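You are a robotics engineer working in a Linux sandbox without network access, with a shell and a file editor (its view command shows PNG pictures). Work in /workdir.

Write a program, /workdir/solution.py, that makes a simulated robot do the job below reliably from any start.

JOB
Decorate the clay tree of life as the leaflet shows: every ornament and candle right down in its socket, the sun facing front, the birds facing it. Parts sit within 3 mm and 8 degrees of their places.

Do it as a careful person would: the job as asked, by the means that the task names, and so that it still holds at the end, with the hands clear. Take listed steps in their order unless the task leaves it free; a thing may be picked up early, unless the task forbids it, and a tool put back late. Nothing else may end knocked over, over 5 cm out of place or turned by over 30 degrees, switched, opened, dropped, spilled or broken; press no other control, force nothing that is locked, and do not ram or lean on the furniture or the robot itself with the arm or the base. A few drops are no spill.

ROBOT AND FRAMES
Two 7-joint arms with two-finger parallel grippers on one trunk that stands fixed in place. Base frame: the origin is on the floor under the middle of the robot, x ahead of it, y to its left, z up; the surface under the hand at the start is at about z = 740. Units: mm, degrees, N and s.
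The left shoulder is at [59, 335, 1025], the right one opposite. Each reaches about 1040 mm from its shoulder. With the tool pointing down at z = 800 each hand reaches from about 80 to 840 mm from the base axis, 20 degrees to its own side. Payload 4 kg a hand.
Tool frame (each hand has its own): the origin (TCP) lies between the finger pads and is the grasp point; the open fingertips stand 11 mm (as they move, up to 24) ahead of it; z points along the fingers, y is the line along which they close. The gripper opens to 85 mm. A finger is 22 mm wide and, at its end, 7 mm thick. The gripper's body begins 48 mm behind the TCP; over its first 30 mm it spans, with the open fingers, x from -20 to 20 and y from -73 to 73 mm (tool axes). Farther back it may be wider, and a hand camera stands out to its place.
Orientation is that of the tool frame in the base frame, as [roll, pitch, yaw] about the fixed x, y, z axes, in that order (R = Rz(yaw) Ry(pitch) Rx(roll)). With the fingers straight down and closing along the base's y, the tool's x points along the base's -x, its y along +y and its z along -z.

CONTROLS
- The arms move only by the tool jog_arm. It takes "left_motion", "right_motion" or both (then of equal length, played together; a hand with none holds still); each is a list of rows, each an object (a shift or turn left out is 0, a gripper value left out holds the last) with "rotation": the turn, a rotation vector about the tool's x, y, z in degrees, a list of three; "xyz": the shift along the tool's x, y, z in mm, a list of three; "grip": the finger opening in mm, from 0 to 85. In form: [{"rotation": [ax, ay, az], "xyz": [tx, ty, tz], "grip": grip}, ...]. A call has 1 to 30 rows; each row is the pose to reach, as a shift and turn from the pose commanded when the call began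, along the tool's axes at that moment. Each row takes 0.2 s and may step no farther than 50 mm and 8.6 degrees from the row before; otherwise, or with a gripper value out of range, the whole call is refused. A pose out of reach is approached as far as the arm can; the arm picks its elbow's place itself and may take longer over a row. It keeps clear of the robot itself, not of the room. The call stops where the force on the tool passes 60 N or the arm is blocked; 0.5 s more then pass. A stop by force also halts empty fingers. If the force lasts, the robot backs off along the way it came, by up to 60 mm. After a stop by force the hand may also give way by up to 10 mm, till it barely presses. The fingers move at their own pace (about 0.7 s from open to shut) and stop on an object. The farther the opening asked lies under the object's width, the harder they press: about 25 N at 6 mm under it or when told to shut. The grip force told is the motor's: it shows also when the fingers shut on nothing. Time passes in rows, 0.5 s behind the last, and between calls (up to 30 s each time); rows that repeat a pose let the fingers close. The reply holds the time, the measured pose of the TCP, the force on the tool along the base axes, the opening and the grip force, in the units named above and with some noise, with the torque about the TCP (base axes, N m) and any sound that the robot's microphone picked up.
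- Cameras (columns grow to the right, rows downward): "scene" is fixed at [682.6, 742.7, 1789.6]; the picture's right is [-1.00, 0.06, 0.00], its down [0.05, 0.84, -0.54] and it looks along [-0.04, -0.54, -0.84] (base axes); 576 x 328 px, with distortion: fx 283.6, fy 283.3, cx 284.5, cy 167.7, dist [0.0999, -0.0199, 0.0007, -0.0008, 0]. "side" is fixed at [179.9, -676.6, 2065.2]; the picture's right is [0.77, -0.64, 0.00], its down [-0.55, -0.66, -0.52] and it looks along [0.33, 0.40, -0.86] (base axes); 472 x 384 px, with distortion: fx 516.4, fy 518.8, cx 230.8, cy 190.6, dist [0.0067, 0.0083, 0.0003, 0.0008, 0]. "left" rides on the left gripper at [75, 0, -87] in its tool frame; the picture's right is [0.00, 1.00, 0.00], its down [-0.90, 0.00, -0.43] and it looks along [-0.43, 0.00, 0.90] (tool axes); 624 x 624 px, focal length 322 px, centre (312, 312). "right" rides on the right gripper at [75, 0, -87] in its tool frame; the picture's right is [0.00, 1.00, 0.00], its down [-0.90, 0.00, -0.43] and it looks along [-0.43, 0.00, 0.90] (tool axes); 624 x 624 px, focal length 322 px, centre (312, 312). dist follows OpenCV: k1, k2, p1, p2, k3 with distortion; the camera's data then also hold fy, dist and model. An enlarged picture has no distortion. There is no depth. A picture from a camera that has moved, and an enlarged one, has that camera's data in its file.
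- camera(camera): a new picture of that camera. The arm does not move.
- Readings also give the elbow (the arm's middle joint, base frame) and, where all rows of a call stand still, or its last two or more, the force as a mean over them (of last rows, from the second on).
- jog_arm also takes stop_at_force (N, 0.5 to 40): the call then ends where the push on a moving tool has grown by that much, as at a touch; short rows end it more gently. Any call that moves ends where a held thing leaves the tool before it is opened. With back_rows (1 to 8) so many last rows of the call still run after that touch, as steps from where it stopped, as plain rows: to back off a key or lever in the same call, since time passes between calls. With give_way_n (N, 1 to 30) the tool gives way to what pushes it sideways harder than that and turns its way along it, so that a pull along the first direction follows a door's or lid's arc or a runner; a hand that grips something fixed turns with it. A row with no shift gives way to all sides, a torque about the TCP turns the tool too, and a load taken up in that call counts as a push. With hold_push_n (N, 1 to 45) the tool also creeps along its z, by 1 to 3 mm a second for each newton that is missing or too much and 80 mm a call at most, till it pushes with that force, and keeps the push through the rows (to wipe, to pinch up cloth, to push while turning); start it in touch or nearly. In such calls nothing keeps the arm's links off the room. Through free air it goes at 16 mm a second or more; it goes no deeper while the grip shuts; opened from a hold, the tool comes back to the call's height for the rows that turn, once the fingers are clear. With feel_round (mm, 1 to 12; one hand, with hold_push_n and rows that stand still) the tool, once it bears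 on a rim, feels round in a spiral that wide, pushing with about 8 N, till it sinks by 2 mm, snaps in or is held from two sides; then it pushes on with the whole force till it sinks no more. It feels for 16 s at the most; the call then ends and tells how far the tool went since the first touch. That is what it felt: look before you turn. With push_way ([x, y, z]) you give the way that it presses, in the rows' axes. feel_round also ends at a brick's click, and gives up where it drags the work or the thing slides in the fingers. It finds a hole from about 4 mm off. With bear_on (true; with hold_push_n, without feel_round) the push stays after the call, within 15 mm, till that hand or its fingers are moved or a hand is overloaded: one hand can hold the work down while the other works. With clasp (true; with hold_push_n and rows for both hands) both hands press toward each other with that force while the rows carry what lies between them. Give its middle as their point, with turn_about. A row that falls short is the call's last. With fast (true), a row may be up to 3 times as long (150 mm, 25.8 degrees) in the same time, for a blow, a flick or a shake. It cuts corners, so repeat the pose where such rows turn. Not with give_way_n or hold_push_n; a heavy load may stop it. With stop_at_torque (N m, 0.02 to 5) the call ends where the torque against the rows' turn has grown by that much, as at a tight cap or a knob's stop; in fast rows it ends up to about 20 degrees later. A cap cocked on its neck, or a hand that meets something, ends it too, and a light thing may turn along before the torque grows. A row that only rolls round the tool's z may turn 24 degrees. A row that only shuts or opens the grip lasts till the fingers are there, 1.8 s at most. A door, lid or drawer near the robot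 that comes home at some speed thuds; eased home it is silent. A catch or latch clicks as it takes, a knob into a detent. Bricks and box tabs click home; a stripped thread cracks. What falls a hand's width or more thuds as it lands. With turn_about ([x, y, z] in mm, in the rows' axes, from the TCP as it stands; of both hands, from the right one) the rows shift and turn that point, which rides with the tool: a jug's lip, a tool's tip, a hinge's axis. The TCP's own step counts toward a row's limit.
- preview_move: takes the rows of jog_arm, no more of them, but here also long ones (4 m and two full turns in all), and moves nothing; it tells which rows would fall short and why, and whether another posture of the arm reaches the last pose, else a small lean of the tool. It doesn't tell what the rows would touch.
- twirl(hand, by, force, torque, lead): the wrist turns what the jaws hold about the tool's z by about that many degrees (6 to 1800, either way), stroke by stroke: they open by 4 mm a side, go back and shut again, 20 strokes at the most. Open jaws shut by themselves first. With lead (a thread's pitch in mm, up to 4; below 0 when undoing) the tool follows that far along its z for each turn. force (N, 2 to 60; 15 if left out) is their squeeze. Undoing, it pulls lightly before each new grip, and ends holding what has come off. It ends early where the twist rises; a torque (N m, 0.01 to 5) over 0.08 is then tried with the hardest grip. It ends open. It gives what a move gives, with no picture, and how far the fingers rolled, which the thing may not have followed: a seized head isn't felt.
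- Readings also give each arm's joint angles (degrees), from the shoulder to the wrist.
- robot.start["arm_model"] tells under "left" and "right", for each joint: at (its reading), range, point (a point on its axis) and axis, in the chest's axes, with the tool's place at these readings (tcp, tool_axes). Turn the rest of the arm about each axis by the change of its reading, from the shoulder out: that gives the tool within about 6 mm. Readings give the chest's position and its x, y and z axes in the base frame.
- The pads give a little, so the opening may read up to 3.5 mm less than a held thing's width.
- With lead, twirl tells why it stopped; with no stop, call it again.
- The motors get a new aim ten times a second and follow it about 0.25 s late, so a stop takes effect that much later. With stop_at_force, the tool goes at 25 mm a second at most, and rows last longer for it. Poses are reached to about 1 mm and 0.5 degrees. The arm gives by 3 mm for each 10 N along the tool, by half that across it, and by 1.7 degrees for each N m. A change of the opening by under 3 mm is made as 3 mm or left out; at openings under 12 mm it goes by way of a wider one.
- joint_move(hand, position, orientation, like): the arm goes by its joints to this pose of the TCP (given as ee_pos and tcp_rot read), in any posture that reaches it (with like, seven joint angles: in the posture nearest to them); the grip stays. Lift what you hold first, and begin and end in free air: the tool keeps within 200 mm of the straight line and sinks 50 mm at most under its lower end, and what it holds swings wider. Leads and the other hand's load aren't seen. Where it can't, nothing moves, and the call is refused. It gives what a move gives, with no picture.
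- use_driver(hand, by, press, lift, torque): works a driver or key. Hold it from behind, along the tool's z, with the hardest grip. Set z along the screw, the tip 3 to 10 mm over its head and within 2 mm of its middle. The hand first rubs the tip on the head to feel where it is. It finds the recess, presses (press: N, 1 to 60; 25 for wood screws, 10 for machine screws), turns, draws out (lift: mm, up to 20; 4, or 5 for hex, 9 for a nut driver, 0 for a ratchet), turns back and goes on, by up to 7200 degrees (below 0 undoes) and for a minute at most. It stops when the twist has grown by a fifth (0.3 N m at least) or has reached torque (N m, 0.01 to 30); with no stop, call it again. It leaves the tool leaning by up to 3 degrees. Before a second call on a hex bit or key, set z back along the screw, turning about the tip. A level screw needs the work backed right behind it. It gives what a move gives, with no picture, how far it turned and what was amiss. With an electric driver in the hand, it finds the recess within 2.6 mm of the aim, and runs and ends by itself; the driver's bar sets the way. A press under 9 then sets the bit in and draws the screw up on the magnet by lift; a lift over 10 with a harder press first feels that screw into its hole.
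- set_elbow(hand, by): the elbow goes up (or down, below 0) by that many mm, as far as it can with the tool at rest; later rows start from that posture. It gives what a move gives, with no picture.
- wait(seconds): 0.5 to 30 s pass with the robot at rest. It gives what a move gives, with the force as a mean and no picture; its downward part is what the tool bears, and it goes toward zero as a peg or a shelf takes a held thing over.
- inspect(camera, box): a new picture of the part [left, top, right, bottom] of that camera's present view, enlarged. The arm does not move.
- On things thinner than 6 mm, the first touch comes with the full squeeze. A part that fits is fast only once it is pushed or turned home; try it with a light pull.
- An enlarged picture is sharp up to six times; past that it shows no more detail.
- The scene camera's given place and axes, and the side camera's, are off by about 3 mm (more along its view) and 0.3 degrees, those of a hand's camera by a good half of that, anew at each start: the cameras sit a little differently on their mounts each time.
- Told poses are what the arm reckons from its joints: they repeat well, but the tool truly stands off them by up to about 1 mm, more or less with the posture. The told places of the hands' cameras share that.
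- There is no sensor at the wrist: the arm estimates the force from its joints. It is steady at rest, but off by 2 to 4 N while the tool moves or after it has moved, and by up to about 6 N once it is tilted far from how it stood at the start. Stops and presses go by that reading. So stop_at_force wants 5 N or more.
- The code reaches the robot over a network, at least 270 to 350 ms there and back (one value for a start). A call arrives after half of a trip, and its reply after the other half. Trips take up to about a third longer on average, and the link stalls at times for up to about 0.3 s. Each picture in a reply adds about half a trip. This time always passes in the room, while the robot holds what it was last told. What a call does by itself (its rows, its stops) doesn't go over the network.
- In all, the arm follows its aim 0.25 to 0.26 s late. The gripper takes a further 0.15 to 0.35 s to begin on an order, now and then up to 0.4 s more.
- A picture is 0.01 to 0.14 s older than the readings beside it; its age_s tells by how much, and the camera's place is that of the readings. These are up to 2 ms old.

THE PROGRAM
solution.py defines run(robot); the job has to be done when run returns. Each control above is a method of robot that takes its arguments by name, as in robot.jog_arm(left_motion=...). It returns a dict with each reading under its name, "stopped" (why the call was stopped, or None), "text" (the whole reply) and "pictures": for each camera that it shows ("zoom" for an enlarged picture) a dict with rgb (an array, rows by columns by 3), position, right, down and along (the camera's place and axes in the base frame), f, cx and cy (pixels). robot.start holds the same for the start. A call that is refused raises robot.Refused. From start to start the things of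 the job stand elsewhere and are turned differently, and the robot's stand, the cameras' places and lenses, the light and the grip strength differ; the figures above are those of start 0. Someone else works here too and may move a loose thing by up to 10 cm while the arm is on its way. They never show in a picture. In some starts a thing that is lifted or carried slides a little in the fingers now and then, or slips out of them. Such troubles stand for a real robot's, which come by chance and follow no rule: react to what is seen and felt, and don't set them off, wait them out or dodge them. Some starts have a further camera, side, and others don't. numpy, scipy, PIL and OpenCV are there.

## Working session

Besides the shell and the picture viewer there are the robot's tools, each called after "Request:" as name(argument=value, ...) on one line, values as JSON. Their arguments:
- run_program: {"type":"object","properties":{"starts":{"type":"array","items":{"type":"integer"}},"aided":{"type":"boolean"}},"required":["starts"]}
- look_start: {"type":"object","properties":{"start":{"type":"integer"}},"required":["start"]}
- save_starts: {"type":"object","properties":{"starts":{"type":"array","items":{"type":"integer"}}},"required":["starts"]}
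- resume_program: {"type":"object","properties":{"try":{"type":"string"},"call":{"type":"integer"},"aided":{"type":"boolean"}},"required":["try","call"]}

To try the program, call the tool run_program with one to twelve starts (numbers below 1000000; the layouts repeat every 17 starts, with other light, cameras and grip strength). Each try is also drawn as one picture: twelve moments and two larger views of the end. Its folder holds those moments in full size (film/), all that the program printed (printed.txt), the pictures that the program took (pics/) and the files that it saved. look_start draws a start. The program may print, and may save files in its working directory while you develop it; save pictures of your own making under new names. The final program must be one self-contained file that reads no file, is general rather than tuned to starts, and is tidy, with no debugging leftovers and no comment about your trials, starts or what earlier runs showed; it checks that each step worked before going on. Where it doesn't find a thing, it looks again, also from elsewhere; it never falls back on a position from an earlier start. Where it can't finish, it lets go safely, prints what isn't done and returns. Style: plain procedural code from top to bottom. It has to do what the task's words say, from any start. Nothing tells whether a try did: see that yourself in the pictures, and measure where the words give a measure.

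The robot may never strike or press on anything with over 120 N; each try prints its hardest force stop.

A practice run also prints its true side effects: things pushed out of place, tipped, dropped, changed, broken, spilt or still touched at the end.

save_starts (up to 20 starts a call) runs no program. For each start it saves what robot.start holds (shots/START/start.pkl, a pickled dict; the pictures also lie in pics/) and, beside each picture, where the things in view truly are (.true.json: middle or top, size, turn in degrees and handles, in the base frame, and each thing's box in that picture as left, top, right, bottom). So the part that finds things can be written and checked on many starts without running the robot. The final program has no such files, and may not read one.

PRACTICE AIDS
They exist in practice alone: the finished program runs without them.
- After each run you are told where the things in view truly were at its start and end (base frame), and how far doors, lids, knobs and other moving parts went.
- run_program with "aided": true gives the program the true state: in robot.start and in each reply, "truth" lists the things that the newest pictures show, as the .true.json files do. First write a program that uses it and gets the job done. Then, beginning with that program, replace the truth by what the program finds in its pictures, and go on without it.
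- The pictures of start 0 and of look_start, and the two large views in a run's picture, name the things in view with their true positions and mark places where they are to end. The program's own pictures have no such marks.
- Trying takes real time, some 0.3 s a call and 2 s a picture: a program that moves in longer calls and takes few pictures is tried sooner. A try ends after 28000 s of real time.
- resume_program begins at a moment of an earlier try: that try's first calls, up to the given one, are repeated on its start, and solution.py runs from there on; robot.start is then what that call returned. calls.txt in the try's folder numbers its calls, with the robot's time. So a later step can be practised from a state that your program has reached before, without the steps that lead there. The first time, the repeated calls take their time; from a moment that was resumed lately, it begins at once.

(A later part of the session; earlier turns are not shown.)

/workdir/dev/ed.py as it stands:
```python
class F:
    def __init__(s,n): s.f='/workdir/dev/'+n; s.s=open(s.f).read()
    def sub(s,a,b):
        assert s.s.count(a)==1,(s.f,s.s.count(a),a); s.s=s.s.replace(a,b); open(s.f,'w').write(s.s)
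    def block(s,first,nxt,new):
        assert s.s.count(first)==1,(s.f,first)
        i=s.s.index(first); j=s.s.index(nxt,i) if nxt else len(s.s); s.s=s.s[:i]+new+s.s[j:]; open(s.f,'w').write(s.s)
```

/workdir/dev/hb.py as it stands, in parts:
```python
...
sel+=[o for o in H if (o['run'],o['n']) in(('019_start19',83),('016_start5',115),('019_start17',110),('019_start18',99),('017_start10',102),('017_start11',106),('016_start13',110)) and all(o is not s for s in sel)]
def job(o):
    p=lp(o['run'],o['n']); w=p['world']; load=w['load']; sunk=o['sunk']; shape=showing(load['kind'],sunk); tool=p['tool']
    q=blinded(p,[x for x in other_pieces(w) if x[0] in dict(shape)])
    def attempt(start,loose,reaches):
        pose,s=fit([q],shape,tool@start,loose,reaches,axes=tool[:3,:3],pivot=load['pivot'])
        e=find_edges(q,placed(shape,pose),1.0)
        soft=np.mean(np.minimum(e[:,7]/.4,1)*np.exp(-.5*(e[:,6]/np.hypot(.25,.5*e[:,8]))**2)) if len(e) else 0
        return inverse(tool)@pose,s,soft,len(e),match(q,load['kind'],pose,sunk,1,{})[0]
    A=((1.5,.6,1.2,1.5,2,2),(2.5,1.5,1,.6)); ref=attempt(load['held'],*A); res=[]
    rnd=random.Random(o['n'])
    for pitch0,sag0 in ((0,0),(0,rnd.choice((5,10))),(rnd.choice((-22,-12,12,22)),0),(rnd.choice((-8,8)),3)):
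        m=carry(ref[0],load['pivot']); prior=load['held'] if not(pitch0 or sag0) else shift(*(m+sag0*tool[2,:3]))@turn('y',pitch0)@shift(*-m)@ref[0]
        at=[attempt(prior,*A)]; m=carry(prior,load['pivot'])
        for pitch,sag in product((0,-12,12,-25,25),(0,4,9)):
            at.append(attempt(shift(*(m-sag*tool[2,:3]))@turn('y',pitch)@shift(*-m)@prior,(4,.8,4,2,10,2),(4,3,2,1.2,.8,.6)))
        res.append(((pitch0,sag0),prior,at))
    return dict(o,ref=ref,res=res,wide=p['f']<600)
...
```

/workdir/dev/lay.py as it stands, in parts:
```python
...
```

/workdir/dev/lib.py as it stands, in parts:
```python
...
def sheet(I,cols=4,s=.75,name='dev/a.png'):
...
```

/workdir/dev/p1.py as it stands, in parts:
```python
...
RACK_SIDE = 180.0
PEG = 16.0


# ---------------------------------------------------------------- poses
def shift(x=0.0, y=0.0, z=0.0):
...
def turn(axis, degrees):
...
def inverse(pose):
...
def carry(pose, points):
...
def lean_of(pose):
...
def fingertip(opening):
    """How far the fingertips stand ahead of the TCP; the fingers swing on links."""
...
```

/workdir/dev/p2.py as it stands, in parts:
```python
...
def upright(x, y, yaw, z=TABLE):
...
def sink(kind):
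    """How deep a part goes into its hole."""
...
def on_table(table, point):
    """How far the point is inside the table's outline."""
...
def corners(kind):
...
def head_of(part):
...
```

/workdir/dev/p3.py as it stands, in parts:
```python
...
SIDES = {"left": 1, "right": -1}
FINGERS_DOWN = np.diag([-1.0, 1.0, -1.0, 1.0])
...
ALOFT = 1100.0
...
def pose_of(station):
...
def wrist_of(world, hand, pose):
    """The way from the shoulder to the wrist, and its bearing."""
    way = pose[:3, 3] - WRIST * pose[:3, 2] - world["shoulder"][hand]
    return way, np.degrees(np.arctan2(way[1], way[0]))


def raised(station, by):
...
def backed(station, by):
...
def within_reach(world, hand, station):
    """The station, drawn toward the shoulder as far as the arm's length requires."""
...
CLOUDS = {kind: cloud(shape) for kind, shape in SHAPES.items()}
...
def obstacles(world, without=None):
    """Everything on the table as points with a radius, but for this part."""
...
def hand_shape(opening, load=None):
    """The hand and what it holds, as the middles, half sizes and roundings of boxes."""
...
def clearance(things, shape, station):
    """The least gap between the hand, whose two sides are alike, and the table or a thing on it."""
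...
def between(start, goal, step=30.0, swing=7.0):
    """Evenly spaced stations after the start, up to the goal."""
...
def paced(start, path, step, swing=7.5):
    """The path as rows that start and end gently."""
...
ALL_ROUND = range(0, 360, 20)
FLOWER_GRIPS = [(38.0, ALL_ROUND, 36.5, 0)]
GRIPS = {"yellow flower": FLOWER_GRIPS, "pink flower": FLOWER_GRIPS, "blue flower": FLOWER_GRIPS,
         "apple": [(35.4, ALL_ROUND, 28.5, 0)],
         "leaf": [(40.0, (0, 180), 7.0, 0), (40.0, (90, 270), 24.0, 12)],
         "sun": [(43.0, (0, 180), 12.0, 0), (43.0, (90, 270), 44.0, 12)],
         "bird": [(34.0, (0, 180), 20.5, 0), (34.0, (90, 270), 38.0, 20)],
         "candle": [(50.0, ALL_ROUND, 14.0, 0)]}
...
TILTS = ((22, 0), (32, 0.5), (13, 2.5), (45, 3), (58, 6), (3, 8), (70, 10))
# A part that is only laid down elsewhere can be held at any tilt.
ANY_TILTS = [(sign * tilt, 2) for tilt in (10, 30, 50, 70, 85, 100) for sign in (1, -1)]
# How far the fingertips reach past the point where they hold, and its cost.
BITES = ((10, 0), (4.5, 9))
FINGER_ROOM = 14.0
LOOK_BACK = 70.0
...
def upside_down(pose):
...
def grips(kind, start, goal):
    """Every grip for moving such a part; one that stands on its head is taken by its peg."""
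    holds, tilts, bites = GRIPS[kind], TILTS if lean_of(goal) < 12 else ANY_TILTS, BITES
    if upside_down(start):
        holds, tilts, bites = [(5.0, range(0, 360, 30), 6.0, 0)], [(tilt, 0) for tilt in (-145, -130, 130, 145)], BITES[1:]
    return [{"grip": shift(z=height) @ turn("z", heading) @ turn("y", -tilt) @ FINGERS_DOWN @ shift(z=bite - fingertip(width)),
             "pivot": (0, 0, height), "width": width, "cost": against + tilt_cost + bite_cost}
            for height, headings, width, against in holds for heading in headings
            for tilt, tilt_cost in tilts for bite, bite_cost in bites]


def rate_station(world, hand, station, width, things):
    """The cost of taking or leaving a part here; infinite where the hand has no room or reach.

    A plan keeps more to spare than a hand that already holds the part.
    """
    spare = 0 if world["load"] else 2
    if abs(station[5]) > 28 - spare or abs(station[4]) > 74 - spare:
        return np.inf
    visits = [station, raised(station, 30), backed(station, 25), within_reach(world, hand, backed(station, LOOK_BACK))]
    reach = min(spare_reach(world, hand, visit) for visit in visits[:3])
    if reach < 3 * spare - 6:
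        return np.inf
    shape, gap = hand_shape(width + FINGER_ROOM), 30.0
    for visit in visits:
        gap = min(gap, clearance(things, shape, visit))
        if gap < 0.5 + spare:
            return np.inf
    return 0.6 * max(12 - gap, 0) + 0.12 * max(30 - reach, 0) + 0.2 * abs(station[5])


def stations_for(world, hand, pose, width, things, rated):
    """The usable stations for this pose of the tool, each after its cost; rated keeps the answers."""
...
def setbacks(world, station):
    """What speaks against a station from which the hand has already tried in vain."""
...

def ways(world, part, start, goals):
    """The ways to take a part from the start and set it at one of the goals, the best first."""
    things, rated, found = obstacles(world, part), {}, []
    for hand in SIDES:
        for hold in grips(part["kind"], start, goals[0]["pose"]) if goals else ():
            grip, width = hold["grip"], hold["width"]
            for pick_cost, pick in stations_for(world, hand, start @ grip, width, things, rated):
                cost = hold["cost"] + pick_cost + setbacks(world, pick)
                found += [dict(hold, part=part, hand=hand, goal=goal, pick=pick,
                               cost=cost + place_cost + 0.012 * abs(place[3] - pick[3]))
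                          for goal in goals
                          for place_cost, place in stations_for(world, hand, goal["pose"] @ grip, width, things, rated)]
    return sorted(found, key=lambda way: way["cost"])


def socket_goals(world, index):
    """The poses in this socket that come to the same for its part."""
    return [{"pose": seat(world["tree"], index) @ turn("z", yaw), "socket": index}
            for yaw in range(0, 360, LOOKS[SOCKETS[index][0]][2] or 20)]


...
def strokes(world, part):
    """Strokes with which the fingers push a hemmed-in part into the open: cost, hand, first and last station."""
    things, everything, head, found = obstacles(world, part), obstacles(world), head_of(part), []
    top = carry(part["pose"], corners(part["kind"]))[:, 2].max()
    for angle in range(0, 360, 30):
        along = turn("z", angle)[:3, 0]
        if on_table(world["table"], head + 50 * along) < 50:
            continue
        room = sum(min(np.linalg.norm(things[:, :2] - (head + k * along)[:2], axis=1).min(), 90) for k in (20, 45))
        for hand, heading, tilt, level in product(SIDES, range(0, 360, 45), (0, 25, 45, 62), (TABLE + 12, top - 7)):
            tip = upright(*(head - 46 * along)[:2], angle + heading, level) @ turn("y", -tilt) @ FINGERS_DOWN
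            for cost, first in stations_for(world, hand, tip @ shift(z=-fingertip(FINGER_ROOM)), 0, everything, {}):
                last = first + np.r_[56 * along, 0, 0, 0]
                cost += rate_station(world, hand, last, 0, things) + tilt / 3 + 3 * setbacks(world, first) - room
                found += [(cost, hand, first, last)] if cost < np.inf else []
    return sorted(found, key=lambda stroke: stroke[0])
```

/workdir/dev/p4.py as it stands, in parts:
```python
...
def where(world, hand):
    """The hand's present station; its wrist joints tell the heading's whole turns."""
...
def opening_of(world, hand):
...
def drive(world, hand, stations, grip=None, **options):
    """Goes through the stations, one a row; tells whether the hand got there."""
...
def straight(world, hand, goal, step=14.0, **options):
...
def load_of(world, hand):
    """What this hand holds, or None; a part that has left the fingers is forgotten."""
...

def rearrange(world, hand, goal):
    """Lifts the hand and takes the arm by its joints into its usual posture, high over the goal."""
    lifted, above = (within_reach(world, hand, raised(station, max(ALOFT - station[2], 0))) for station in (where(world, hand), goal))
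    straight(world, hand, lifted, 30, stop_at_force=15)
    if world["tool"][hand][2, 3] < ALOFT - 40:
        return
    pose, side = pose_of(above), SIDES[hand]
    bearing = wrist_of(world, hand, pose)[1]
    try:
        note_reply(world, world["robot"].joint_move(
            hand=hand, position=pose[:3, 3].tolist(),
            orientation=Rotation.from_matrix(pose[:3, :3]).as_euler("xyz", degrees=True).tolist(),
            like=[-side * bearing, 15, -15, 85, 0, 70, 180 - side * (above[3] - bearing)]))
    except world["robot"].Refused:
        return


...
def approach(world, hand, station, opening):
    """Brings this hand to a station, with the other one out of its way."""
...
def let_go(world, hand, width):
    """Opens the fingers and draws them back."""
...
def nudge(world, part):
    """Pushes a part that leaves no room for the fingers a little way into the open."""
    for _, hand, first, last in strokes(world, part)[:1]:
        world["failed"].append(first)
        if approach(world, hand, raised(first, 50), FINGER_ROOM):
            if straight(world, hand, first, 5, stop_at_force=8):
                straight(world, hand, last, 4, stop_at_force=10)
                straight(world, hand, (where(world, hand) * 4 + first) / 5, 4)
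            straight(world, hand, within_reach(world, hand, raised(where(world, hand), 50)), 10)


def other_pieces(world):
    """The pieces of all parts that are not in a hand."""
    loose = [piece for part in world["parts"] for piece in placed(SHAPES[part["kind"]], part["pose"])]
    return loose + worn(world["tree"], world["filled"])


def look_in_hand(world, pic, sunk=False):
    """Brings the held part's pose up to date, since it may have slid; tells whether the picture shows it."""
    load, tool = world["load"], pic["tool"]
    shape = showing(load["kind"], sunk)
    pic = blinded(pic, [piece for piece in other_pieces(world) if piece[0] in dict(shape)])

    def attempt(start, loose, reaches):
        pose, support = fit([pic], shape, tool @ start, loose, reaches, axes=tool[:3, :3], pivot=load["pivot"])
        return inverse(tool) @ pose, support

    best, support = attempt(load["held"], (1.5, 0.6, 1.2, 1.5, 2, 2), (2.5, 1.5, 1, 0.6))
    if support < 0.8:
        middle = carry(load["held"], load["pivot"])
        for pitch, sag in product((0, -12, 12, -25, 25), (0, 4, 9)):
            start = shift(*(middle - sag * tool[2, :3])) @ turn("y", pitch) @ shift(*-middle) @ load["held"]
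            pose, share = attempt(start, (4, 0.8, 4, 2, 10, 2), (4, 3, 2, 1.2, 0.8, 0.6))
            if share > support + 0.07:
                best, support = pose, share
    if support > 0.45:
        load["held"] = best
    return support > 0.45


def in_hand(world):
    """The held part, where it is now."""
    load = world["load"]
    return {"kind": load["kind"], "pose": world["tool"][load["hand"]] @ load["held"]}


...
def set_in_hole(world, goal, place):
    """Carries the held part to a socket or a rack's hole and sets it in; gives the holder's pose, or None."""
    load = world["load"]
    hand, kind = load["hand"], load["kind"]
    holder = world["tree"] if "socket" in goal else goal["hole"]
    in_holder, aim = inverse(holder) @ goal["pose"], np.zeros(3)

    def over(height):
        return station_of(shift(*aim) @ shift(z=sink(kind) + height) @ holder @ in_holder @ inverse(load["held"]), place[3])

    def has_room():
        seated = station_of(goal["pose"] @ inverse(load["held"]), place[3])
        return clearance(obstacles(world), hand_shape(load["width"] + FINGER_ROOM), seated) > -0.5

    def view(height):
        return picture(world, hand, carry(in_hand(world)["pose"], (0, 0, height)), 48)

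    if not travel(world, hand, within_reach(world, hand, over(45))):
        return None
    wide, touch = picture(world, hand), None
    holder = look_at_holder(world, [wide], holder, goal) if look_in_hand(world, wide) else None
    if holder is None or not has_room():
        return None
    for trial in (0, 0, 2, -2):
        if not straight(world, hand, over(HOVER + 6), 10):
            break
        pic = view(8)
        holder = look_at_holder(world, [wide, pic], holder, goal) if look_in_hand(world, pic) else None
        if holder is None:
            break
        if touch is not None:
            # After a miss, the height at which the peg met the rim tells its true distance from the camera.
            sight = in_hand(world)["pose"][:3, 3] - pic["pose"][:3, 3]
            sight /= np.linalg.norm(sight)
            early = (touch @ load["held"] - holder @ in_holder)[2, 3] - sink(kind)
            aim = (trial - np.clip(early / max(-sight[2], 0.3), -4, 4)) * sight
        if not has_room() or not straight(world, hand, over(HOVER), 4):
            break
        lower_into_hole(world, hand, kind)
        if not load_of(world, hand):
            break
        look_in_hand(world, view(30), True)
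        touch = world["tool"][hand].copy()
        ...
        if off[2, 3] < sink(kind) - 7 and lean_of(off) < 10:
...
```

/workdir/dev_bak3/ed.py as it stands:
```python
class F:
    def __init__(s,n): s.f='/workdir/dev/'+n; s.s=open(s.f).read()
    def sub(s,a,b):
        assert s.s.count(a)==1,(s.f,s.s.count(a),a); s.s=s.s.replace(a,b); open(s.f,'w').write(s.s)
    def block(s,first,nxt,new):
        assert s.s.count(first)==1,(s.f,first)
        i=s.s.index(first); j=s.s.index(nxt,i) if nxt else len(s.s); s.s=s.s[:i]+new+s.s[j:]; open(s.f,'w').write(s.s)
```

```bash
cd /workdir && cat > dev/hb2.py <<'E'
from lib import *
import collections
R=[r for r in pickle.load(open('dev/hb.pkl','rb')) if r['ref'][1]>.55]
def rule(at,score,gate,margin,perm):
    best=at[0]
    if at[0][1]<gate:
        f=lambda a:score(a)-margin-perm*np.linalg.norm(a[0][:3,3]-at[0][0][:3,3])
        b=max(at[1:],key=f)
        if f(b)>score(at[0]): best=b
    return best
S={'sup':lambda a:a[1],'soft':lambda a:a[2],'sup+m':lambda a:(a[1]+a[4])/2,'soft+m':lambda a:(a[2]+a[4])/2,'all':lambda a:(a[1]+a[2]+a[4])/3}
for name,sc in S.items():
  for gate,margin,perm in ((.8,.07,0),(.8,.17,0),(1,.05,.005),(1,.1,.005),(1,.03,.002)):
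    false=0; C=collections.Counter(); K=collections.Counter()
    for r in R:
        for i,(pt,prior,at) in enumerate(r['res']):
            b=rule(at,sc,gate,margin,perm); err=np.linalg.norm(b[0][:3,3]-r['ref'][0][:3,3])
            if i==0: false+=err>3
            elif not r['sunk']:
                c='flag' if b[1]<=.45 else 'ok' if err<2 else 'near' if err<5 else 'bad'; C[c]+=1
                if c=='bad': K[r['kind'][:4]]+=1
    print('%-7s'%name,gate,margin,perm,'false',false,dict(sorted(C.items())),dict(K))
E
python3 dev/hb2.py
```

```text
sup     0.8 0.07 0 false 8 {'bad': 29, 'near': 74, 'ok': 320} {'cand': 18, 'sun': 6, 'leaf': 1, 'appl': 3, 'pink': 1}
sup     0.8 0.17 0 false 0 {'bad': 28, 'near': 83, 'ok': 312} {'cand': 16, 'sun': 7, 'leaf': 1, 'appl': 3, 'pink': 1}
sup     1 0.05 0.005 false 8 {'bad': 16, 'near': 53, 'ok': 354} {'cand': 7, 'sun': 8, 'pink': 1}
sup     1 0.1 0.005 false 0 {'bad': 18, 'near': 62, 'ok': 343} {'cand': 10, 'sun': 7, 'pink': 1}
sup     1 0.03 0.002 false 14 {'bad': 15, 'near': 50, 'ok': 358} {'cand': 8, 'sun': 5, 'bird': 1, 'appl': 1}
soft    0.8 0.07 0 false 3 {'bad': 24, 'near': 71, 'ok': 328} {'cand': 16, 'sun': 5, 'leaf': 1, 'appl': 1, 'pink': 1}
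soft    0.8 0.17 0 false 0 {'bad': 24, 'near': 72, 'ok': 327} {'cand': 15, 'sun': 6, 'leaf': 1, 'appl': 1, 'pink': 1}
soft    1 0.05 0.005 false 4 {'bad': 9, 'near': 42, 'ok': 372} {'cand': 3, 'sun': 6}
soft    1 0.1 0.005 false 1 {'bad': 11, 'near': 45, 'ok': 367} {'cand': 5, 'sun': 6}
soft    1 0.03 0.002 false 6 {'bad': 7, 'near': 39, 'ok': 377} {'cand': 2, 'sun': 5}
sup+m   0.8 0.07 0 false 3 {'bad': 47, 'near': 71, 'ok': 305} {'cand': 32, 'sun': 7, 'bird': 1, 'leaf': 2, 'appl': 4, 'pink': 1}
sup+m   0.8 0.17 0 false 1 {'bad': 68, 'near': 93, 'ok': 262} {'cand': 37, 'sun': 12, 'bird': 2, 'leaf': 9, 'appl': 5, 'pink': 3}
sup+m   1 0.05 0.005 false 2 {'bad': 32, 'near': 57, 'ok': 334} {'cand': 17, 'sun': 10, 'bird': 2, 'leaf': 1, 'appl': 1, 'pink': 1}
sup+m   1 0.1 0.005 false 0 {'bad': 51, 'near': 88, 'ok': 284} {'cand': 24, 'sun': 14, 'bird': 1, 'leaf': 6, 'appl': 3, 'pink': 3}
sup+m   1 0.03 0.002 false 16 {'bad': 32, 'near': 52, 'ok': 339} {'cand': 23, 'sun': 5, 'bird': 2, 'leaf': 1, 'pink': 1}
soft+m  0.8 0.07 0 false 3 {'bad': 26, 'near': 68, 'ok': 329} {'cand': 18, 'sun': 5, 'leaf': 1, 'appl': 1, 'pink': 1}
soft+m  0.8 0.17 0 false 0 {'bad': 44, 'near': 93, 'ok': 286} {'cand': 24, 'sun': 12, 'bird': 2, 'leaf': 1, 'appl': 4, 'pink': 1}
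soft+m  1 0.05 0.005 false 2 {'bad': 11, 'near': 44, 'ok': 368} {'cand': 5, 'sun': 6}
soft+m  1 0.1 0.005 false 0 {'bad': 24, 'near': 73, 'ok': 326} {'cand': 11, 'sun': 12, 'appl': 1}
soft+m  1 0.03 0.002 false 6 {'bad': 9, 'near': 45, 'ok': 369} {'cand': 4, 'sun': 5}
all     0.8 0.07 0 false 2 {'bad': 24, 'near': 70, 'ok': 329} {'cand': 16, 'sun': 5, 'leaf': 1, 'appl': 1, 'pink': 1}
all     0.8 0.17 0 false 0 {'bad': 34, 'near': 90, 'ok': 299} {'cand': 20, 'sun': 10, 'bird': 1, 'leaf': 1, 'appl': 1, 'pink': 1}
all     1 0.05 0.005 false 1 {'bad': 11, 'near': 47, 'ok': 365} {'cand': 4, 'sun': 7}
all     1 0.1 0.005 false 0 {'bad': 21, 'near': 67, 'ok': 335} {'cand': 9, 'sun': 12}
all     1 0.03 0.002 false 6 {'bad': 8, 'near': 44, 'ok': 371} {'cand': 3, 'sun': 5}
```

```bash
cd /workdir && cat > dev/hb3.py <<'E'
from lib import *
import collections
R=[r for r in pickle.load(open('dev/hb.pkl','rb')) if r['ref'][1]>.55]
def rule(prior,at,score,gate,still,margin,perm):
    best=at[0]
    if at[0][1]<gate or np.linalg.norm(at[0][0][:3,3]-prior[:3,3])>still:
        f=lambda a:score(a)-margin-perm*np.linalg.norm(a[0][:3,3]-prior[:3,3])
        best=max([(f(a),a) for a in at[1:]]+[(f(at[0])+margin,at[0])],key=lambda x:x[0])[1]
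    return best
S={'sup':lambda a:a[1],'soft':lambda a:a[2]}
for name,sc in S.items():
  for gate,still,margin,perm in ((.65,1.5,.05,.005),(.7,1.5,.05,.005),(.7,1.5,.08,.005),(.7,1.2,.03,.007),(.7,1.5,.03,.01),(.7,2.5,.05,.005),(1,0,.08,.008)):
    false=0; C=collections.Counter(); K=collections.Counter(); ms=0
    for r in R:
        for i,(pt,prior,at) in enumerate(r['res']):
            b=rule(prior,at,sc,gate,still,margin,perm); err=np.linalg.norm(b[0][:3,3]-r['ref'][0][:3,3])
            if i==0:
                false+=err>3
            elif not r['sunk']:
                c='flag' if b[1]<=.45 else 'ok' if err<2 else 'near' if err<5 else 'bad' if err<11 else 'danger'; C[c]+=1
                if err>5: K[r['kind'][:4]]+=1
    print('%-5s'%name,gate,still,margin,perm,'false',false,dict(sorted(C.items())),dict(K))
E
python3 dev/hb3.py
```

```text
sup   0.65 1.5 0.05 0.005 false 3 {'bad': 15, 'danger': 8, 'near': 51, 'ok': 349} {'cand': 11, 'sun': 7, 'bird': 1, 'appl': 3, 'pink': 1}
sup   0.7 1.5 0.05 0.005 false 4 {'bad': 14, 'danger': 8, 'near': 51, 'ok': 350} {'cand': 11, 'sun': 7, 'appl': 3, 'pink': 1}
sup   0.7 1.5 0.08 0.005 false 2 {'bad': 13, 'danger': 11, 'near': 55, 'ok': 344} {'cand': 11, 'sun': 9, 'appl': 3, 'pink': 1}
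sup   0.7 1.2 0.03 0.007 false 6 {'bad': 13, 'danger': 11, 'near': 51, 'ok': 348} {'cand': 10, 'sun': 10, 'appl': 3, 'pink': 1}
sup   0.7 1.5 0.03 0.01 false 4 {'bad': 14, 'danger': 17, 'near': 49, 'ok': 343} {'cand': 13, 'sun': 12, 'leaf': 1, 'appl': 4, 'pink': 1}
sup   0.7 2.5 0.05 0.005 false 2 {'bad': 17, 'danger': 10, 'near': 51, 'ok': 345} {'cand': 13, 'sun': 9, 'bird': 1, 'appl': 3, 'pink': 1}
sup   1 0 0.08 0.008 false 0 {'bad': 11, 'danger': 18, 'near': 56, 'ok': 338} {'cand': 12, 'sun': 12, 'leaf': 1, 'appl': 3, 'pink': 1}
soft  0.65 1.5 0.05 0.005 false 3 {'bad': 12, 'danger': 4, 'near': 40, 'ok': 367} {'cand': 9, 'sun': 6, 'bird': 1}
soft  0.7 1.5 0.05 0.005 false 3 {'bad': 11, 'danger': 4, 'near': 40, 'ok': 368} {'cand': 9, 'sun': 6}
soft  0.7 1.5 0.08 0.005 false 1 {'bad': 9, 'danger': 5, 'near': 46, 'ok': 363} {'cand': 9, 'sun': 5}
soft  0.7 1.2 0.03 0.007 false 5 {'bad': 7, 'danger': 7, 'near': 34, 'ok': 375} {'cand': 5, 'sun': 8, 'appl': 1}
soft  0.7 1.5 0.03 0.01 false 3 {'bad': 10, 'danger': 7, 'near': 35, 'ok': 371} {'cand': 9, 'sun': 7, 'appl': 1}
soft  0.7 2.5 0.05 0.005 false 1 {'bad': 14, 'danger': 6, 'near': 40, 'ok': 363} {'cand': 11, 'sun': 8, 'bird': 1}
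soft  1 0 0.08 0.008 false 2 {'bad': 3, 'danger': 7, 'near': 47, 'ok': 366} {'cand': 4, 'sun': 5, 'appl': 1}
```

```bash
cd /workdir && sed -e 's/^def job(o):/sel=[o for o in H if not (o["run"]=="019_start19" and o["n"]==84)]\ndef job(o):/' -e 's/for pitch0,sag0 in .*/for pitch0,sag0 in ((0,0),):/' -e 's/hb.pkl/hball.pkl/' -e 's/for pitch,sag in product((0,-12,12,-25,25),(0,4,9)):/for pitch,sag in product((0,-12,12,-25,25),(0,4,9)) if at[0][1]<.92 else ():/' dev/hb.py > dev/hb4.py && time OMP_NUM_THREADS=1 OPENBLAS_NUM_THREADS=1 python3 dev/hb4.py && python3 - <<'E'
import sys; sys.path.insert(0,'dev')
from lib import *
R=pickle.load(open('dev/hball.pkl','rb')); out=[]
for r in R:
    _,prior,at=r['res'][0]
    if len(at)<2: continue
    d=lambda a:np.linalg.norm(a[0][:3,3]-at[0][0][:3,3])
    c=[a for a in at[1:] if d(a)>2.5]
    if not c: continue
    b=max(c,key=lambda a:a[1]-.005*d(a)); g=b[1]-.005*d(b)-at[0][1]
    if g>.05: out.append((g,r['run'],r['n'],r['kind'],'S'*r['sunk'],'sup %.2f->%.2f soft %.2f->%.2f jump %.1f firstmove %.1f'%(at[0][1],b[1],at[0][2],b[2],d(b),np.linalg.norm(at[0][0][:3,3]-prior[:3,3]))))
for o in sorted(out,reverse=True): print('%.2f'%o[0],*o[1:])
E
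```

```text
923
0.16 016_start5 80 pink flower  sup 0.72->0.91 soft 0.36->0.68 jump 6.7 firstmove 2.9
0.09 017_start11 106 sun S sup 0.68->0.79 soft 0.61->0.55 jump 4.5 firstmove 0.5
0.08 019_start18 99 sun  sup 0.78->0.88 soft 0.53->0.61 jump 3.5 firstmove 1.2
0.08 019_start22 110 sun  sup 0.78->0.89 soft 0.53->0.57 jump 5.6 firstmove 2.6
0.08 017_start12 94 sun  sup 0.75->0.85 soft 0.59->0.66 jump 4.1 firstmove 0.4
0.07 019_start22 112 sun S sup 0.82->0.92 soft 0.64->0.54 jump 5.7 firstmove 2.1
0.07 017_start11 104 sun  sup 0.77->0.87 soft 0.54->0.62 jump 3.9 firstmove 1.7
0.07 016_start9 90 sun  sup 0.83->0.92 soft 0.63->0.69 jump 4.3 firstmove 1.4
0.06 016_start13 110 sun  sup 0.75->0.83 soft 0.61->0.59 jump 4.2 firstmove 0.6
0.06 017_start15 103 leaf S sup 0.73->0.80 soft 0.42->0.48 jump 2.9 firstmove 2.9
0.06 016_start13 112 sun S sup 0.74->0.82 soft 0.57->0.53 jump 4.9 firstmove 1.3
0.05 017_start14 121 sun  sup 0.88->0.95 soft 0.72->0.73 jump 4.9 firstmove 2.5
real	2m30.628s
user	4m50.478s
sys	0m4.249s
```

```bash
cd /workdir && python3 - <<'E'
import sys; sys.path.insert(0,'dev')
from ed import F
f=F('p4.py')
f.block('''    best, support = attempt(load["held"], (1.5''','''def in_hand(''','''    first, support = attempt(load["held"], (1.5, 0.6, 1.2, 1.5, 2, 2), (2.5, 1.5, 1, 0.6))
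    readings, middle = [(support, first, support)], carry(load["held"], load["pivot"])
    # One camera tells distances poorly, so a slide is believed only where it fits clearly better.
    for pitch, sag in product((0, -12, 12, -25, 25), (0, 4, 9)) if support < 0.88 else ():
        start = shift(*(middle - sag * tool[2, :3])) @ turn("y", pitch) @ shift(*-middle) @ load["held"]
        pose, share = attempt(start, (4, 0.8, 4, 2, 10, 2), (4, 3, 2, 1.2, 0.8, 0.6))
        readings.append((share - 0.12 - 0.005 * np.linalg.norm(pose[:3, 3] - first[:3, 3]), pose, share))
    _, best, support = max(readings, key=lambda reading: reading[0])
    if support > 0.45:
        load["held"] = best
    return support > 0.45


''')
f.block('''def rearrange(''','''    pose, side = pose_of(above)''','''def rearrange(world, hand, goal):
    """Lifts the hand out by its freest way and takes the arm by its joints into its usual posture, over the goal."""
    def aloft(station):
        return within_reach(world, hand, raised(station, max(ALOFT - station[2], 0)))

    start, above = where(world, hand), aloft(goal)
    things, shape = obstacles(world), hand_shape(opening_of(world, hand), load_of(world, hand))
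    exits = [between(start, out, 10) + between(out, aloft(out), 10)
             for by in (0, 50, 100, 160) for out in [within_reach(world, hand, backed(start, by))]]
    path = max(exits, key=lambda path: sum(min(clearance(things, shape, station) - 8, 0) for station in path))
    drive(world, hand, paced(start, path, 20), stop_at_force=10)
    if world["tool"][hand][2, 3] < ALOFT - 40:
        return
''')
f.block('''        if approach(world, hand, raised(first, 50), FINGER_ROOM):''','''def other_pieces(''','''        if approach(world, hand, backed(first, LOOK_BACK), FINGER_ROOM):
            if straight(world, hand, backed(first, 25)) and straight(world, hand, first, 5, stop_at_force=8):
                straight(world, hand, last, 4, stop_at_force=6)
                straight(world, hand, first, 8)
            let_go(world, hand, 0)


''')
f.sub('''    in_holder, aim = inverse(holder) @ goal["pose"], np.zeros(3)
''','''    in_holder, aim = inverse(holder) @ goal["pose"], np.zeros(3)
    errors = np.linspace(-7, 7, 71)
    doubt = (errors / 2) ** 2
''')
f.sub("    for trial in (0, 0, 2, -2):\n","    for _ in range(5):\n")
f.sub('''            early = (touch @ load["held"] - holder @ in_holder)[2, 3] - sink(kind)
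            aim = (trial - np.clip(early / max(-sight[2], 0.3), -4, 4)) * sight
''','''            height = (touch @ load["held"] - holder @ in_holder)[2, 3] - sink(kind) + errors * sight[2]
            aside = np.linalg.norm(aim[:2] + errors[:, None] * sight[:2], axis=1)
            doubt += ((height + np.maximum(CHAMFER - aside, 0)) / 0.8) ** 2 + 9 * (aside < 0.8)
            aim = -errors[doubt.argmin()] * sight
''')
f=F('p1.py'); f.sub("PEG = 16.0\n","PEG = 16.0\nCHAMFER = 2.4\n")
f=F('p3.py')
f.sub("FLOWER_GRIPS = [(38.0, ALL_ROUND, 36.5, 0)]","FLOWER_GRIPS = [(38.0, range(30, 360, 60), 35.5, 0), (38.0, range(15, 360, 30), 37.0, 3)]")
f.sub('''# A part that is only laid down elsewhere can be held at any tilt.
ANY_TILTS = [(sign * tilt, 2) for tilt in (10, 30, 50, 70, 85, 100) for sign in (1, -1)]
''','''# A part that is only laid down elsewhere can be held at any tilt, and a round one askew.
ANY_TILTS = [(sign * tilt, 2) for tilt in (10, 30, 50, 70, 85, 100) for sign in (1, -1)]
SKEWS = {"apple": (0, -20, 20, -40, 40), "yellow flower": (0, -20, 20), "pink flower": (0, -20, 20), "blue flower": (0, -20, 20)}
''')
f.block('''    holds, tilts, bites = GRIPS[kind], TILTS if''','''def rate_station(''','''    holds, tilts, bites, skews = GRIPS[kind], TILTS, BITES, (0,)
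    if upside_down(start):
        holds, tilts, bites = [(5.0, range(0, 360, 30), 6.0, 0)], [(tilt, 0) for tilt in (-145, -130, 130, 145)], BITES[1:]
    elif lean_of(goal) > 12:
        tilts, skews = ANY_TILTS, SKEWS.get(kind, skews)
        holds = holds + [(height, ALL_ROUND, 14.0, 0) for height in (12.0, 31.0) if kind == "candle"]
    return [{"grip": shift(z=height) @ turn("z", heading) @ turn("y", -tilt) @ turn("z", skew) @ FINGERS_DOWN
             @ shift(z=bite - fingertip(width)),
             "pivot": (0, 0, height), "width": width, "cost": against + tilt_cost + bite_cost + abs(skew) / 2}
            for height, headings, width, against in holds for heading in headings
            for tilt, tilt_cost in tilts for bite, bite_cost in bites for skew in skews]


''')
f.block('''def ways(''','''def socket_goals(''','''def picks(world, part, start, goal):
    """The grips that a hand can bring to a part at this start, each with its hand, station and cost."""
    things = obstacles(world, part)
    return [dict(hold, part=part, hand=hand, pick=pick, cost=hold["cost"] + cost + setbacks(world, pick))
            for hold in grips(part["kind"], start, goal) for hand in SIDES
            for cost, pick in stations_for(world, hand, start @ hold["grip"], hold["width"], things, {})]


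def ways(world, part, start, goals):
    """The ways to take a part from the start and set it at one of the goals, the best first."""
    things, rated = obstacles(world, part), {}
    found = [dict(way, goal=goal, cost=way["cost"] + cost + 0.012 * abs(place[3] - way["pick"][3]))
             for way in (picks(world, part, start, goals[0]["pose"]) if goals else ()) for goal in goals
             for cost, place in stations_for(world, way["hand"], goal["pose"] @ way["grip"], way["width"], things, rated)]
    return sorted(found, key=lambda way: way["cost"])


''')
f.block('''    top = carry(part["pose"], corners(part["kind"]))[:, 2].max()''',None,'''    body = carry(part["pose"], corners(part["kind"]))
    levels = body[:, 2].min() + np.ptp(body[:, 2]) * np.array([0.4, 0.7])
    for angle in range(0, 360, 30):
        along = turn("z", angle)[:3, 0]
        room = [np.linalg.norm(things[:, :2] - (head + k * along)[:2], axis=1).min() for k in (0, 20, 45)]
        if on_table(world["table"], head + 50 * along) < 50 or min(room[1:]) < min(room[0] - 4, 20):
            continue
        gain = np.minimum(room[1:], 90).sum() + 60 * bool(picks(world, part, shift(*35 * along) @ part["pose"], part["pose"]))
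        for hand, heading, tilt, level in product(SIDES, range(0, 360, 30), (0, 25, 45, 62), levels):
            tip = upright(*(head - 46 * along)[:2], angle + heading, level) @ turn("y", -tilt) @ FINGERS_DOWN
            for cost, first in stations_for(world, hand, tip @ shift(z=-fingertip(FINGER_ROOM)), 0, everything, {}):
                middle, last = (first + np.r_[k * along, 0, 0, 0] for k in (28, 56))
                cost += sum(rate_station(world, hand, station, 0, things) for station in (middle, last)) / 2
                found += [(cost + tilt / 3 + 3 * setbacks(world, first) - gain, hand, first, last)] if cost < np.inf else []
    return sorted(found, key=lambda stroke: stroke[0])


''')
E
cat dev/mc.py dev/mc2.py; grep -n "rated" dev/p3.py | head -20
```

```text
# displaced parts: build cases
from lib import *
rng=np.random.default_rng(1); cases=[]
for f in sorted(glob.glob('runs/01[34]_*/world8.pkl')):
    if '013_start5' in f: continue
    w=pickle.load(open(f,'rb')); w.update(failed=[],load=None); tries=[0]*17
    if len(w['parts'])<17: continue
    while (i:=next_socket(w,tries)) is not None:
        kind=SOCKETS[i][0]; ps=[p for p in w['parts'] if p['kind']==kind]
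        p=min(ps,key=lambda p:np.linalg.norm(head_of(p)-seat(w['tree'],i)[:3,3]))
        rest=[q for q in w['parts'] if q is not p]
        if not p['sunk']:
            th=obstacles(w,p); n=0
            for _ in range(200):
                a,r=rng.uniform(0,2*np.pi),rng.uniform(45,100); lean=[0,LOOKS[kind][3][0][0],180][n%3]
                P=upright(*(head_of(p)[:2]+r*np.array([np.cos(a),np.sin(a)])),rng.uniform(0,360),0)@resting(kind,lean,rng.uniform(0,60)*(kind!='apple'),TABLE)
                c=carry(P,CLOUDS[kind][:,:3]); near=th[np.linalg.norm(th[:,:2]-P[:2,3],axis=1)<90]
                if on_table(w['table'],P[:2,3])<40 or len(near) and (np.linalg.norm(near[:,None,:2]-c[:,:2],axis=2)-near[:,3:]).min()<4: continue
                q=dict(kind=kind,pose=P,sunk=False,score=1); cases.append((f[5:15],i,dict(w,parts=rest+[q],filled=set(w['filled'])))); n+=1
                if n==6: break
        w['parts']=rest; w['filled']=w['filled']|{i}
pickle.dump(cases,open('dev/cases.pkl','wb')); print(len(cases))
from lib import *
cases=pickle.load(open('dev/cases.pkl','rb')); bad=pickle.load(open('dev/bad.pkl','rb'))
for k in bad:
    f,i,w=cases[k]; p=w['parts'][-1]; t0=time.time(); S=strokes(w,p); out=''
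    if S:
        c,h,a,b=S[0]; d=(b-a)[:3]/56; q=dict(p,pose=shift(*(40*d))@p['pose']); w2=dict(w,parts=w['parts'][:-1]+[q]); th=obstacles(w2,q); rated={}
        ok=any(stations_for(w2,hand,q['pose']@g['grip'],g['width'],th,rated) for g in grips(q['kind'],q['pose'],turn('y',90))+grips(q['kind'],q['pose'],np.eye(4)) for hand in SIDES)
        out='%s %s dir %s then %s'%(h,a.round(),d[:2],ok)
    print(f,p['kind'][:5],round(lean_of(p['pose'])),len(S),out,round(time.time()-t0))
231:def stations_for(world, hand, pose, width, things, rated):
232:    """The usable stations for this pose of the tool, each after its cost; rated keeps the answers."""
234:    if key not in rated:
237:        rated[key] = [(cost, station) for station in both.values()
239:    return rated[key]
257:    things, rated = obstacles(world, part), {}
260:             for cost, place in stations_for(world, way["hand"], goal["pose"] @ way["grip"], way["width"], things, rated)]
```

```bash
cd /workdir && cat > dev/mc3.py <<'E'
from lib import *
cases=pickle.load(open('dev/cases.pkl','rb')); bad=pickle.load(open('dev/bad.pkl','rb'))
C=[cases[k] for k in bad]
for f,n in (('019_start19',94),('019_start19',134),('019_start19',174)):
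    w=pickle.load(open('runs/%s/world%d.pkl'%(f,n),'rb')); w.update(failed=[],load=None); w['parts'].sort(key=lambda p:lean_of(p['pose'])); C.append((f,15 if 15 not in w['filled'] else 16,w))
for f,i,w in C:
    p=w['parts'][-1]; t0=time.time(); out=''
    for step in range(4):
        P=picks(w,p,p['pose'],turn('y',90))+picks(w,p,p['pose'],np.eye(4))
        if P: out+=' grip %.0f'%min(x['cost'] for x in P); break
        S=strokes(w,p)
        if not S: out+=' STUCK at %s'%head_of(p).round(); break
        c,h,a,b=S[0]; d=(b-a)[:3]/56; out+=' push%s'%d[:2].round(1); p=dict(p,pose=shift(*(35*d))@p['pose']); w=dict(w,parts=w['parts'][:-1]+[p])
    print(f,p['kind'][:5],round(lean_of(p['pose'])),out,round(time.time()-t0),'s')
E
python3 dev/mc3.py
```

```text
013_start0 apple 73  grip 40 1 s
013_start3 apple 73  grip 40 1 s
013_start7 yello 65  grip 19 0 s
013_start7 apple 73  push[ 0.5 -0.9] grip 5 7 s
013_start7 apple 73  grip 29 1 s
014_start1 pink  65  push[ 0. -1.] grip 14 5 s
014_start5 apple 0  grip 17 2 s
014_start5 apple 0  grip 16 1 s
014_start5 apple 73  STUCK at [782. 527. 754.] 5 s
014_start5 blue  65  STUCK at [717.   8. 757.] 6 s
014_start5 blue  180  STUCK at [741.  74. 749.] 3 s
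014_start5 blue  65  STUCK at [733.  46. 758.] 5 s
014_start5 blue  180  STUCK at [733.  43. 749.] 2 s
014_start6 apple 0  STUCK at [646. 169. 775.] 5 s
014_start6 yello 65  push[-0.5 -0.9] grip 16 5 s
014_start8 apple 73  grip 27 1 s
014_start8 blue  65  grip 34 1 s
019_start19 candl 88  STUCK at [697.  -1. 749.] 5 s
019_start19 candl 87  STUCK at [708. -20. 749.] 6 s
019_start19 candl 85  STUCK at [714. -30. 748.] 7 s
```

```bash
cd /workdir && cat > dev/mc4.py <<'E'
from lib import *
cases=pickle.load(open('dev/cases.pkl','rb')); bad=pickle.load(open('dev/bad.pkl','rb'))
C=[cases[bad[k]] for k in (8,9,10,11,13)]
w=pickle.load(open('runs/019_start19/world94.pkl','rb')); w.update(failed=[],load=None); w['parts'].sort(key=lambda p:lean_of(p['pose'])); C.append(('19',15,w))
I=[]
for f,i,w in C:
    p=w['parts'][-1]; th=obstacles(w,p); h=head_of(p); im=np.full((400,400,3),255,np.uint8)
    for q in th[np.argsort(th[:,2])]:
        c=int(np.clip((q[2]-740)*1.2,0,255)); cv2.circle(im,(int(200-(q[1]-h[1])),int(200-(q[0]-h[0]))),int(max(q[3],2)),(255-c,120,c),-1)
    for q in carry(p['pose'],CLOUDS[p['kind']][:,:3]): cv2.circle(im,(int(200-(q[1]-h[1])),int(200-(q[0]-h[0]))),2,(0,0,0),-1)
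    for s in w['shoulder'].values(): cv2.circle(im,(int(200-(s[1]-h[1])),int(200-(s[0]-h[0]))),726,(0,180,0),1)
    cv2.polylines(im,[np.int32(np.c_[200-(w['table'][:,0,1]-h[1]),200-(w['table'][:,0,0]-h[0])])],True,(0,0,0))
    cv2.putText(im,'%s %s %d'%(p['kind'],h[:2].round(),lean_of(p['pose'])),(3,15),0,.5,(0,0,255),1); I.append(im)
sheet(I,3,1)
E
python3 dev/mc4.py
```

```text
(no output)
```

View /workdir/dev/a.png

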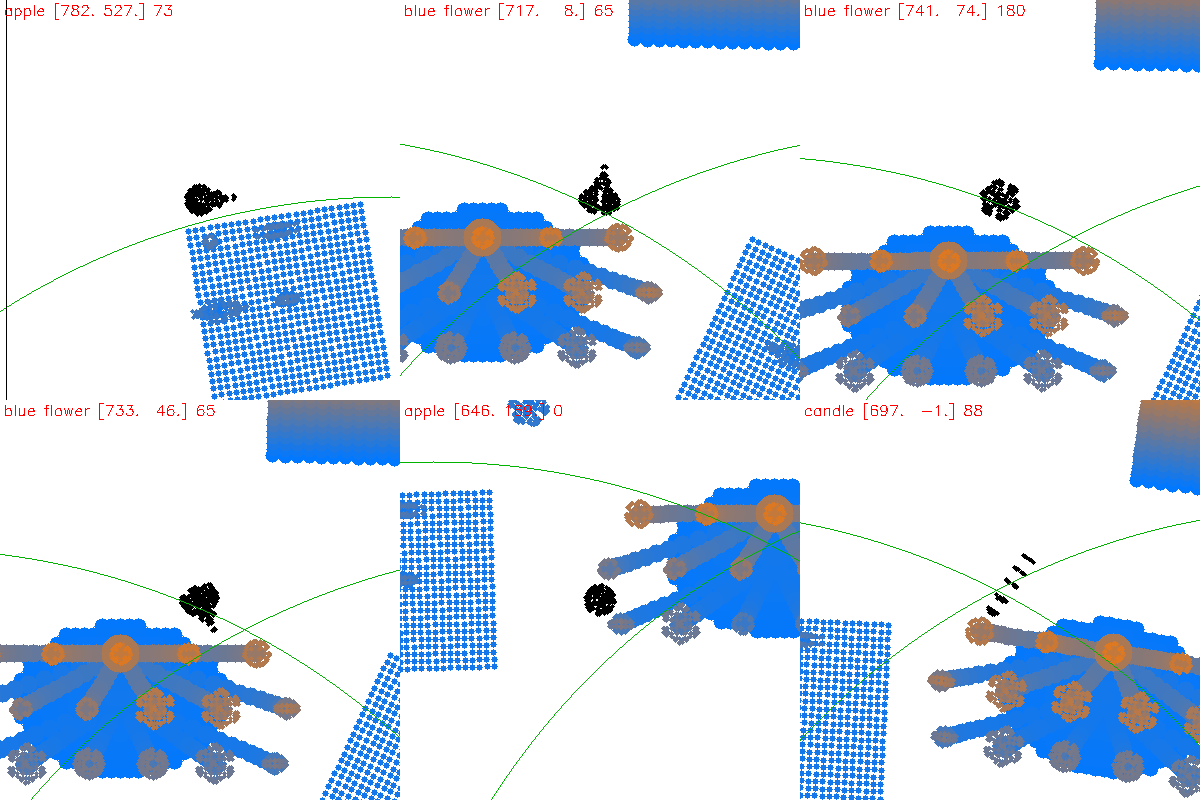

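```bash
cd /workdir && python3 - <<'E'
import sys; sys.path.insert(0,'dev')
from ed import F
f=F('p3.py')
f.sub('''    if abs(station[5]) > 28 - spare or abs(station[4]) > 74 - spare:''','''    if np.abs(station[4:]).max() > 74 - spare:''')
f.sub('''+ 0.2 * abs(station[5])
''','''+ 0.2 * abs(station[5]) + 0.5 * max(abs(station[5]) - 26, 0)
''')
f.block('''    for angle in range(0, 360, 30):
        along =''',None,'''    low = things[things[:, 2] - things[:, 3] < body[:, 2].max()]
    leans = [(0, np.eye(4))] + [(abs(angle), turn(axis, angle)) for axis in "xy" for angle in (-62, -45, -25, 25, 45, 62)]
    for angle in range(0, 360, 30):
        along = turn("z", angle)[:3, 0]
        room = [np.linalg.norm(low[:, :2] - (head + k * along)[:2], axis=1).min() for k in (0, 20, 45)]
        if on_table(world["table"], head + 50 * along) < 50 or min(room[1:]) < min(room[0] - 4, 20):
            continue
        gain = sum(min(np.linalg.norm(things[:, :2] - (head + k * along)[:2], axis=1).min(), 90) for k in (20, 45))
        gain += 60 * bool(picks(world, part, shift(*35 * along) @ part["pose"], part["pose"]))
        for hand, heading, (slant, lean), level in product(SIDES, range(0, 360, 30), leans, levels):
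            tip = upright(*(head - 46 * along)[:2], angle + heading, level) @ lean @ FINGERS_DOWN
            for cost, first in stations_for(world, hand, tip @ shift(z=-fingertip(FINGER_ROOM)), 0, everything, {}):
                middle, last = (first + np.r_[k * along, 0, 0, 0] for k in (28, 56))
                cost += sum(rate_station(world, hand, station, 0, things) for station in (middle, last)) / 2
                found += [(cost + slant / 3 + 3 * setbacks(world, first) - gain, hand, first, last)] if cost < np.inf else []
    return sorted(found, key=lambda stroke: stroke[0])


''')
E
sed -i "s/out+=' push%s'%d\[:2\].round(1)/out+=' push%s %s %s'%(d[:2].round(1),h[0],a[3:].round())/" dev/mc3.py; python3 dev/mc3.py
```

```text
013_start0 apple 73  grip 40 1 s
013_start3 apple 73  grip 40 2 s
013_start7 yello 65  grip 19 1 s
013_start7 apple 73  push[ 0.5 -0.9] l [30.  0.  0.] grip 5 16 s
013_start7 apple 73  grip 29 1 s
014_start1 pink  65  push[ 0. -1.] r [ 0. 25.  0.] grip 14 18 s
014_start5 apple 0  grip 17 2 s
014_start5 apple 0  grip 16 2 s
014_start5 apple 73  push[ 0.5 -0.9] l [ 30.   0. -25.] push[ 0.5 -0.9] l [390.   0. -45.] grip 39 29 s
014_start5 blue  65  push[0. 1.] r [-90. -62.   0.] STUCK at [717.  43. 757.] 45 s
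014_start5 blue  180  STUCK at [741.  74. 749.] 5 s
014_start5 blue  65  push[0.5 0.9] r [-90. -62.   0.] STUCK at [751.  76. 758.] 27 s
014_start5 blue  180  push[0.5 0.9] r [-90. -62.   0.] STUCK at [751.  74. 749.] 12 s
014_start6 apple 0  STUCK at [646. 169. 775.] 9 s
014_start6 yello 65  push[-0.5 -0.9] l [180. -25.   0.] grip 16 13 s
014_start8 apple 73  grip 27 2 s
014_start8 blue  65  grip 34 2 s
019_start19 candl 88  STUCK at [697.  -1. 749.] 17 s
019_start19 candl 87  push[ 0. -1.] l [ 90. -62.   0.] grip 19 19 s
019_start19 candl 85  push[ 0. -1.] l [ 90. -62.   0.] grip 18 21 s
```

```bash
cd /workdir && python3 - <<'E'
import sys; sys.path.insert(0,'dev')
from ed import F
f=F('p3.py')
f.block('''def strokes(''',None,'''def strokes_along(world, part, angle):
    """The strokes with which the fingers can push a part this way, each as cost, hand, first and last station."""
    things, everything, along, found = obstacles(world, part), obstacles(world), turn("z", angle)[:3, 0], []
    heights = carry(part["pose"], corners(part["kind"]))[:, 2]
    levels = heights.min() + np.ptp(heights) * np.array([0.45, 0.75])
    leans = [(0, np.eye(4))] + [(abs(slant), turn(axis, slant)) for axis in "xy" for slant in (-62, -45, -25, 25, 45, 62)]
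    for hand, heading, (slant, lean), level in product(SIDES, range(0, 360, 15), leans, levels):
        tip = upright(*(head_of(part) - 46 * along)[:2], heading, level) @ lean @ FINGERS_DOWN
        for cost, first in stations_for(world, hand, tip @ shift(z=-fingertip(FINGER_ROOM)), 0, everything, {}):
            middle, last = (first + np.r_[k * along, 0, 0, 0] for k in (28, 56))
            cost += sum(rate_station(world, hand, station, 0, things) for station in (middle, last)) / 2
            found += [(cost + slant / 3 + 3 * setbacks(world, first), hand, first, last)] if cost < np.inf else []
    return sorted(found, key=lambda stroke: stroke[0])


def strokes(world, part):
    """The best stroke in each direction; those that soonest bring a hemmed-in part within grip come first."""
    things, head, found = obstacles(world, part), head_of(part), []
    low = things[things[:, 2] - things[:, 3] < head[2] + 15]
    for angle in range(0, 360, 30):
        along = turn("z", angle)[:3, 0]
        room = [np.linalg.norm(low[:, :2] - (head + k * along)[:2], axis=1).min() for k in (0, 20, 45)]
        if on_table(world["table"], head + 50 * along) < 50 or min(room[1:]) < min(room[0] - 4, 20):
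            continue
        for cost, *stroke in strokes_along(world, part, angle)[:1]:
            far = next((k for k in (35, 70, 105) if picks(world, part, shift(*k * along) @ part["pose"], part["pose"])), 140)
            found.append((cost + 1.5 * far - np.minimum(room[1:], 60).sum(), *stroke))
    return sorted(found, key=lambda stroke: stroke[0])


''')
E
python3 - <<'E'
s=open('/workdir/dev/mc3.py').read()
s=s.replace("C=[cases[k] for k in bad]","C=[cases[bad[k]] for k in (3,5,8,9,10,11,12,13,14)]").replace("('019_start19',134),('019_start19',174)","('016_start5',sorted(int(f.split('world')[1][:-4]) for f in glob.glob('runs/016_start5/world*'))[1]),('016_start5',sorted(int(f.split('world')[1][:-4]) for f in glob.glob('runs/016_start5/world*'))[-1])").replace("key=lambda p:lean_of(p['pose'])","key=lambda p:lean_of(p['pose'])+99*(p['kind']=='apple' and lean_of(p['pose'])>20)").replace("range(4)","range(5)")
open('/workdir/dev/mc3.py','w').write(s)
E
python3 dev/mc3.py | sed -E 's/ +/ /g'
```

```text
013_start7 apple 73 push[ 0.5 -0.9] l [75. 0. 0.] grip 5 16 s
014_start1 pink 65 push[0. 1.] r [15. 25. 0.] grip 20 29 s
014_start5 apple 73 push[ 0.5 -0.9] l [ 45. 0. -25.] push[0. 1.] l [165. 0. -25.] grip 25 26 s
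014_start5 blue 65 push[-0.9 -0.5] r [-270. 45. 0.] push[0.5 0.9] r [-255. 45. 0.] push[-0.9 -0.5] r [-90. -62. 0.] STUCK at [674. 3. 757.] 83 s
014_start5 blue 180 STUCK at [741. 74. 749.] 8 s
014_start5 blue 65 push[0.5 0.9] r [-180. 0. -62.] STUCK at [751. 76. 758.] 27 s
014_start5 blue 180 push[0.5 0.9] r [-180. 0. -62.] STUCK at [751. 74. 749.] 21 s
014_start6 apple 0 push[1. 0.] l [105. -45. 0.] grip 2 12 s
014_start6 yello 65 push[-0.5 -0.9] l [180. -25. 0.] grip 16 28 s
019_start19 candl 88 push[ 0.5 -0.9] l [255. 45. 0.] grip 18 21 s
016_start5 apple 73 grip 30 3 s
016_start5 apple 72 grip 30 3 s
```

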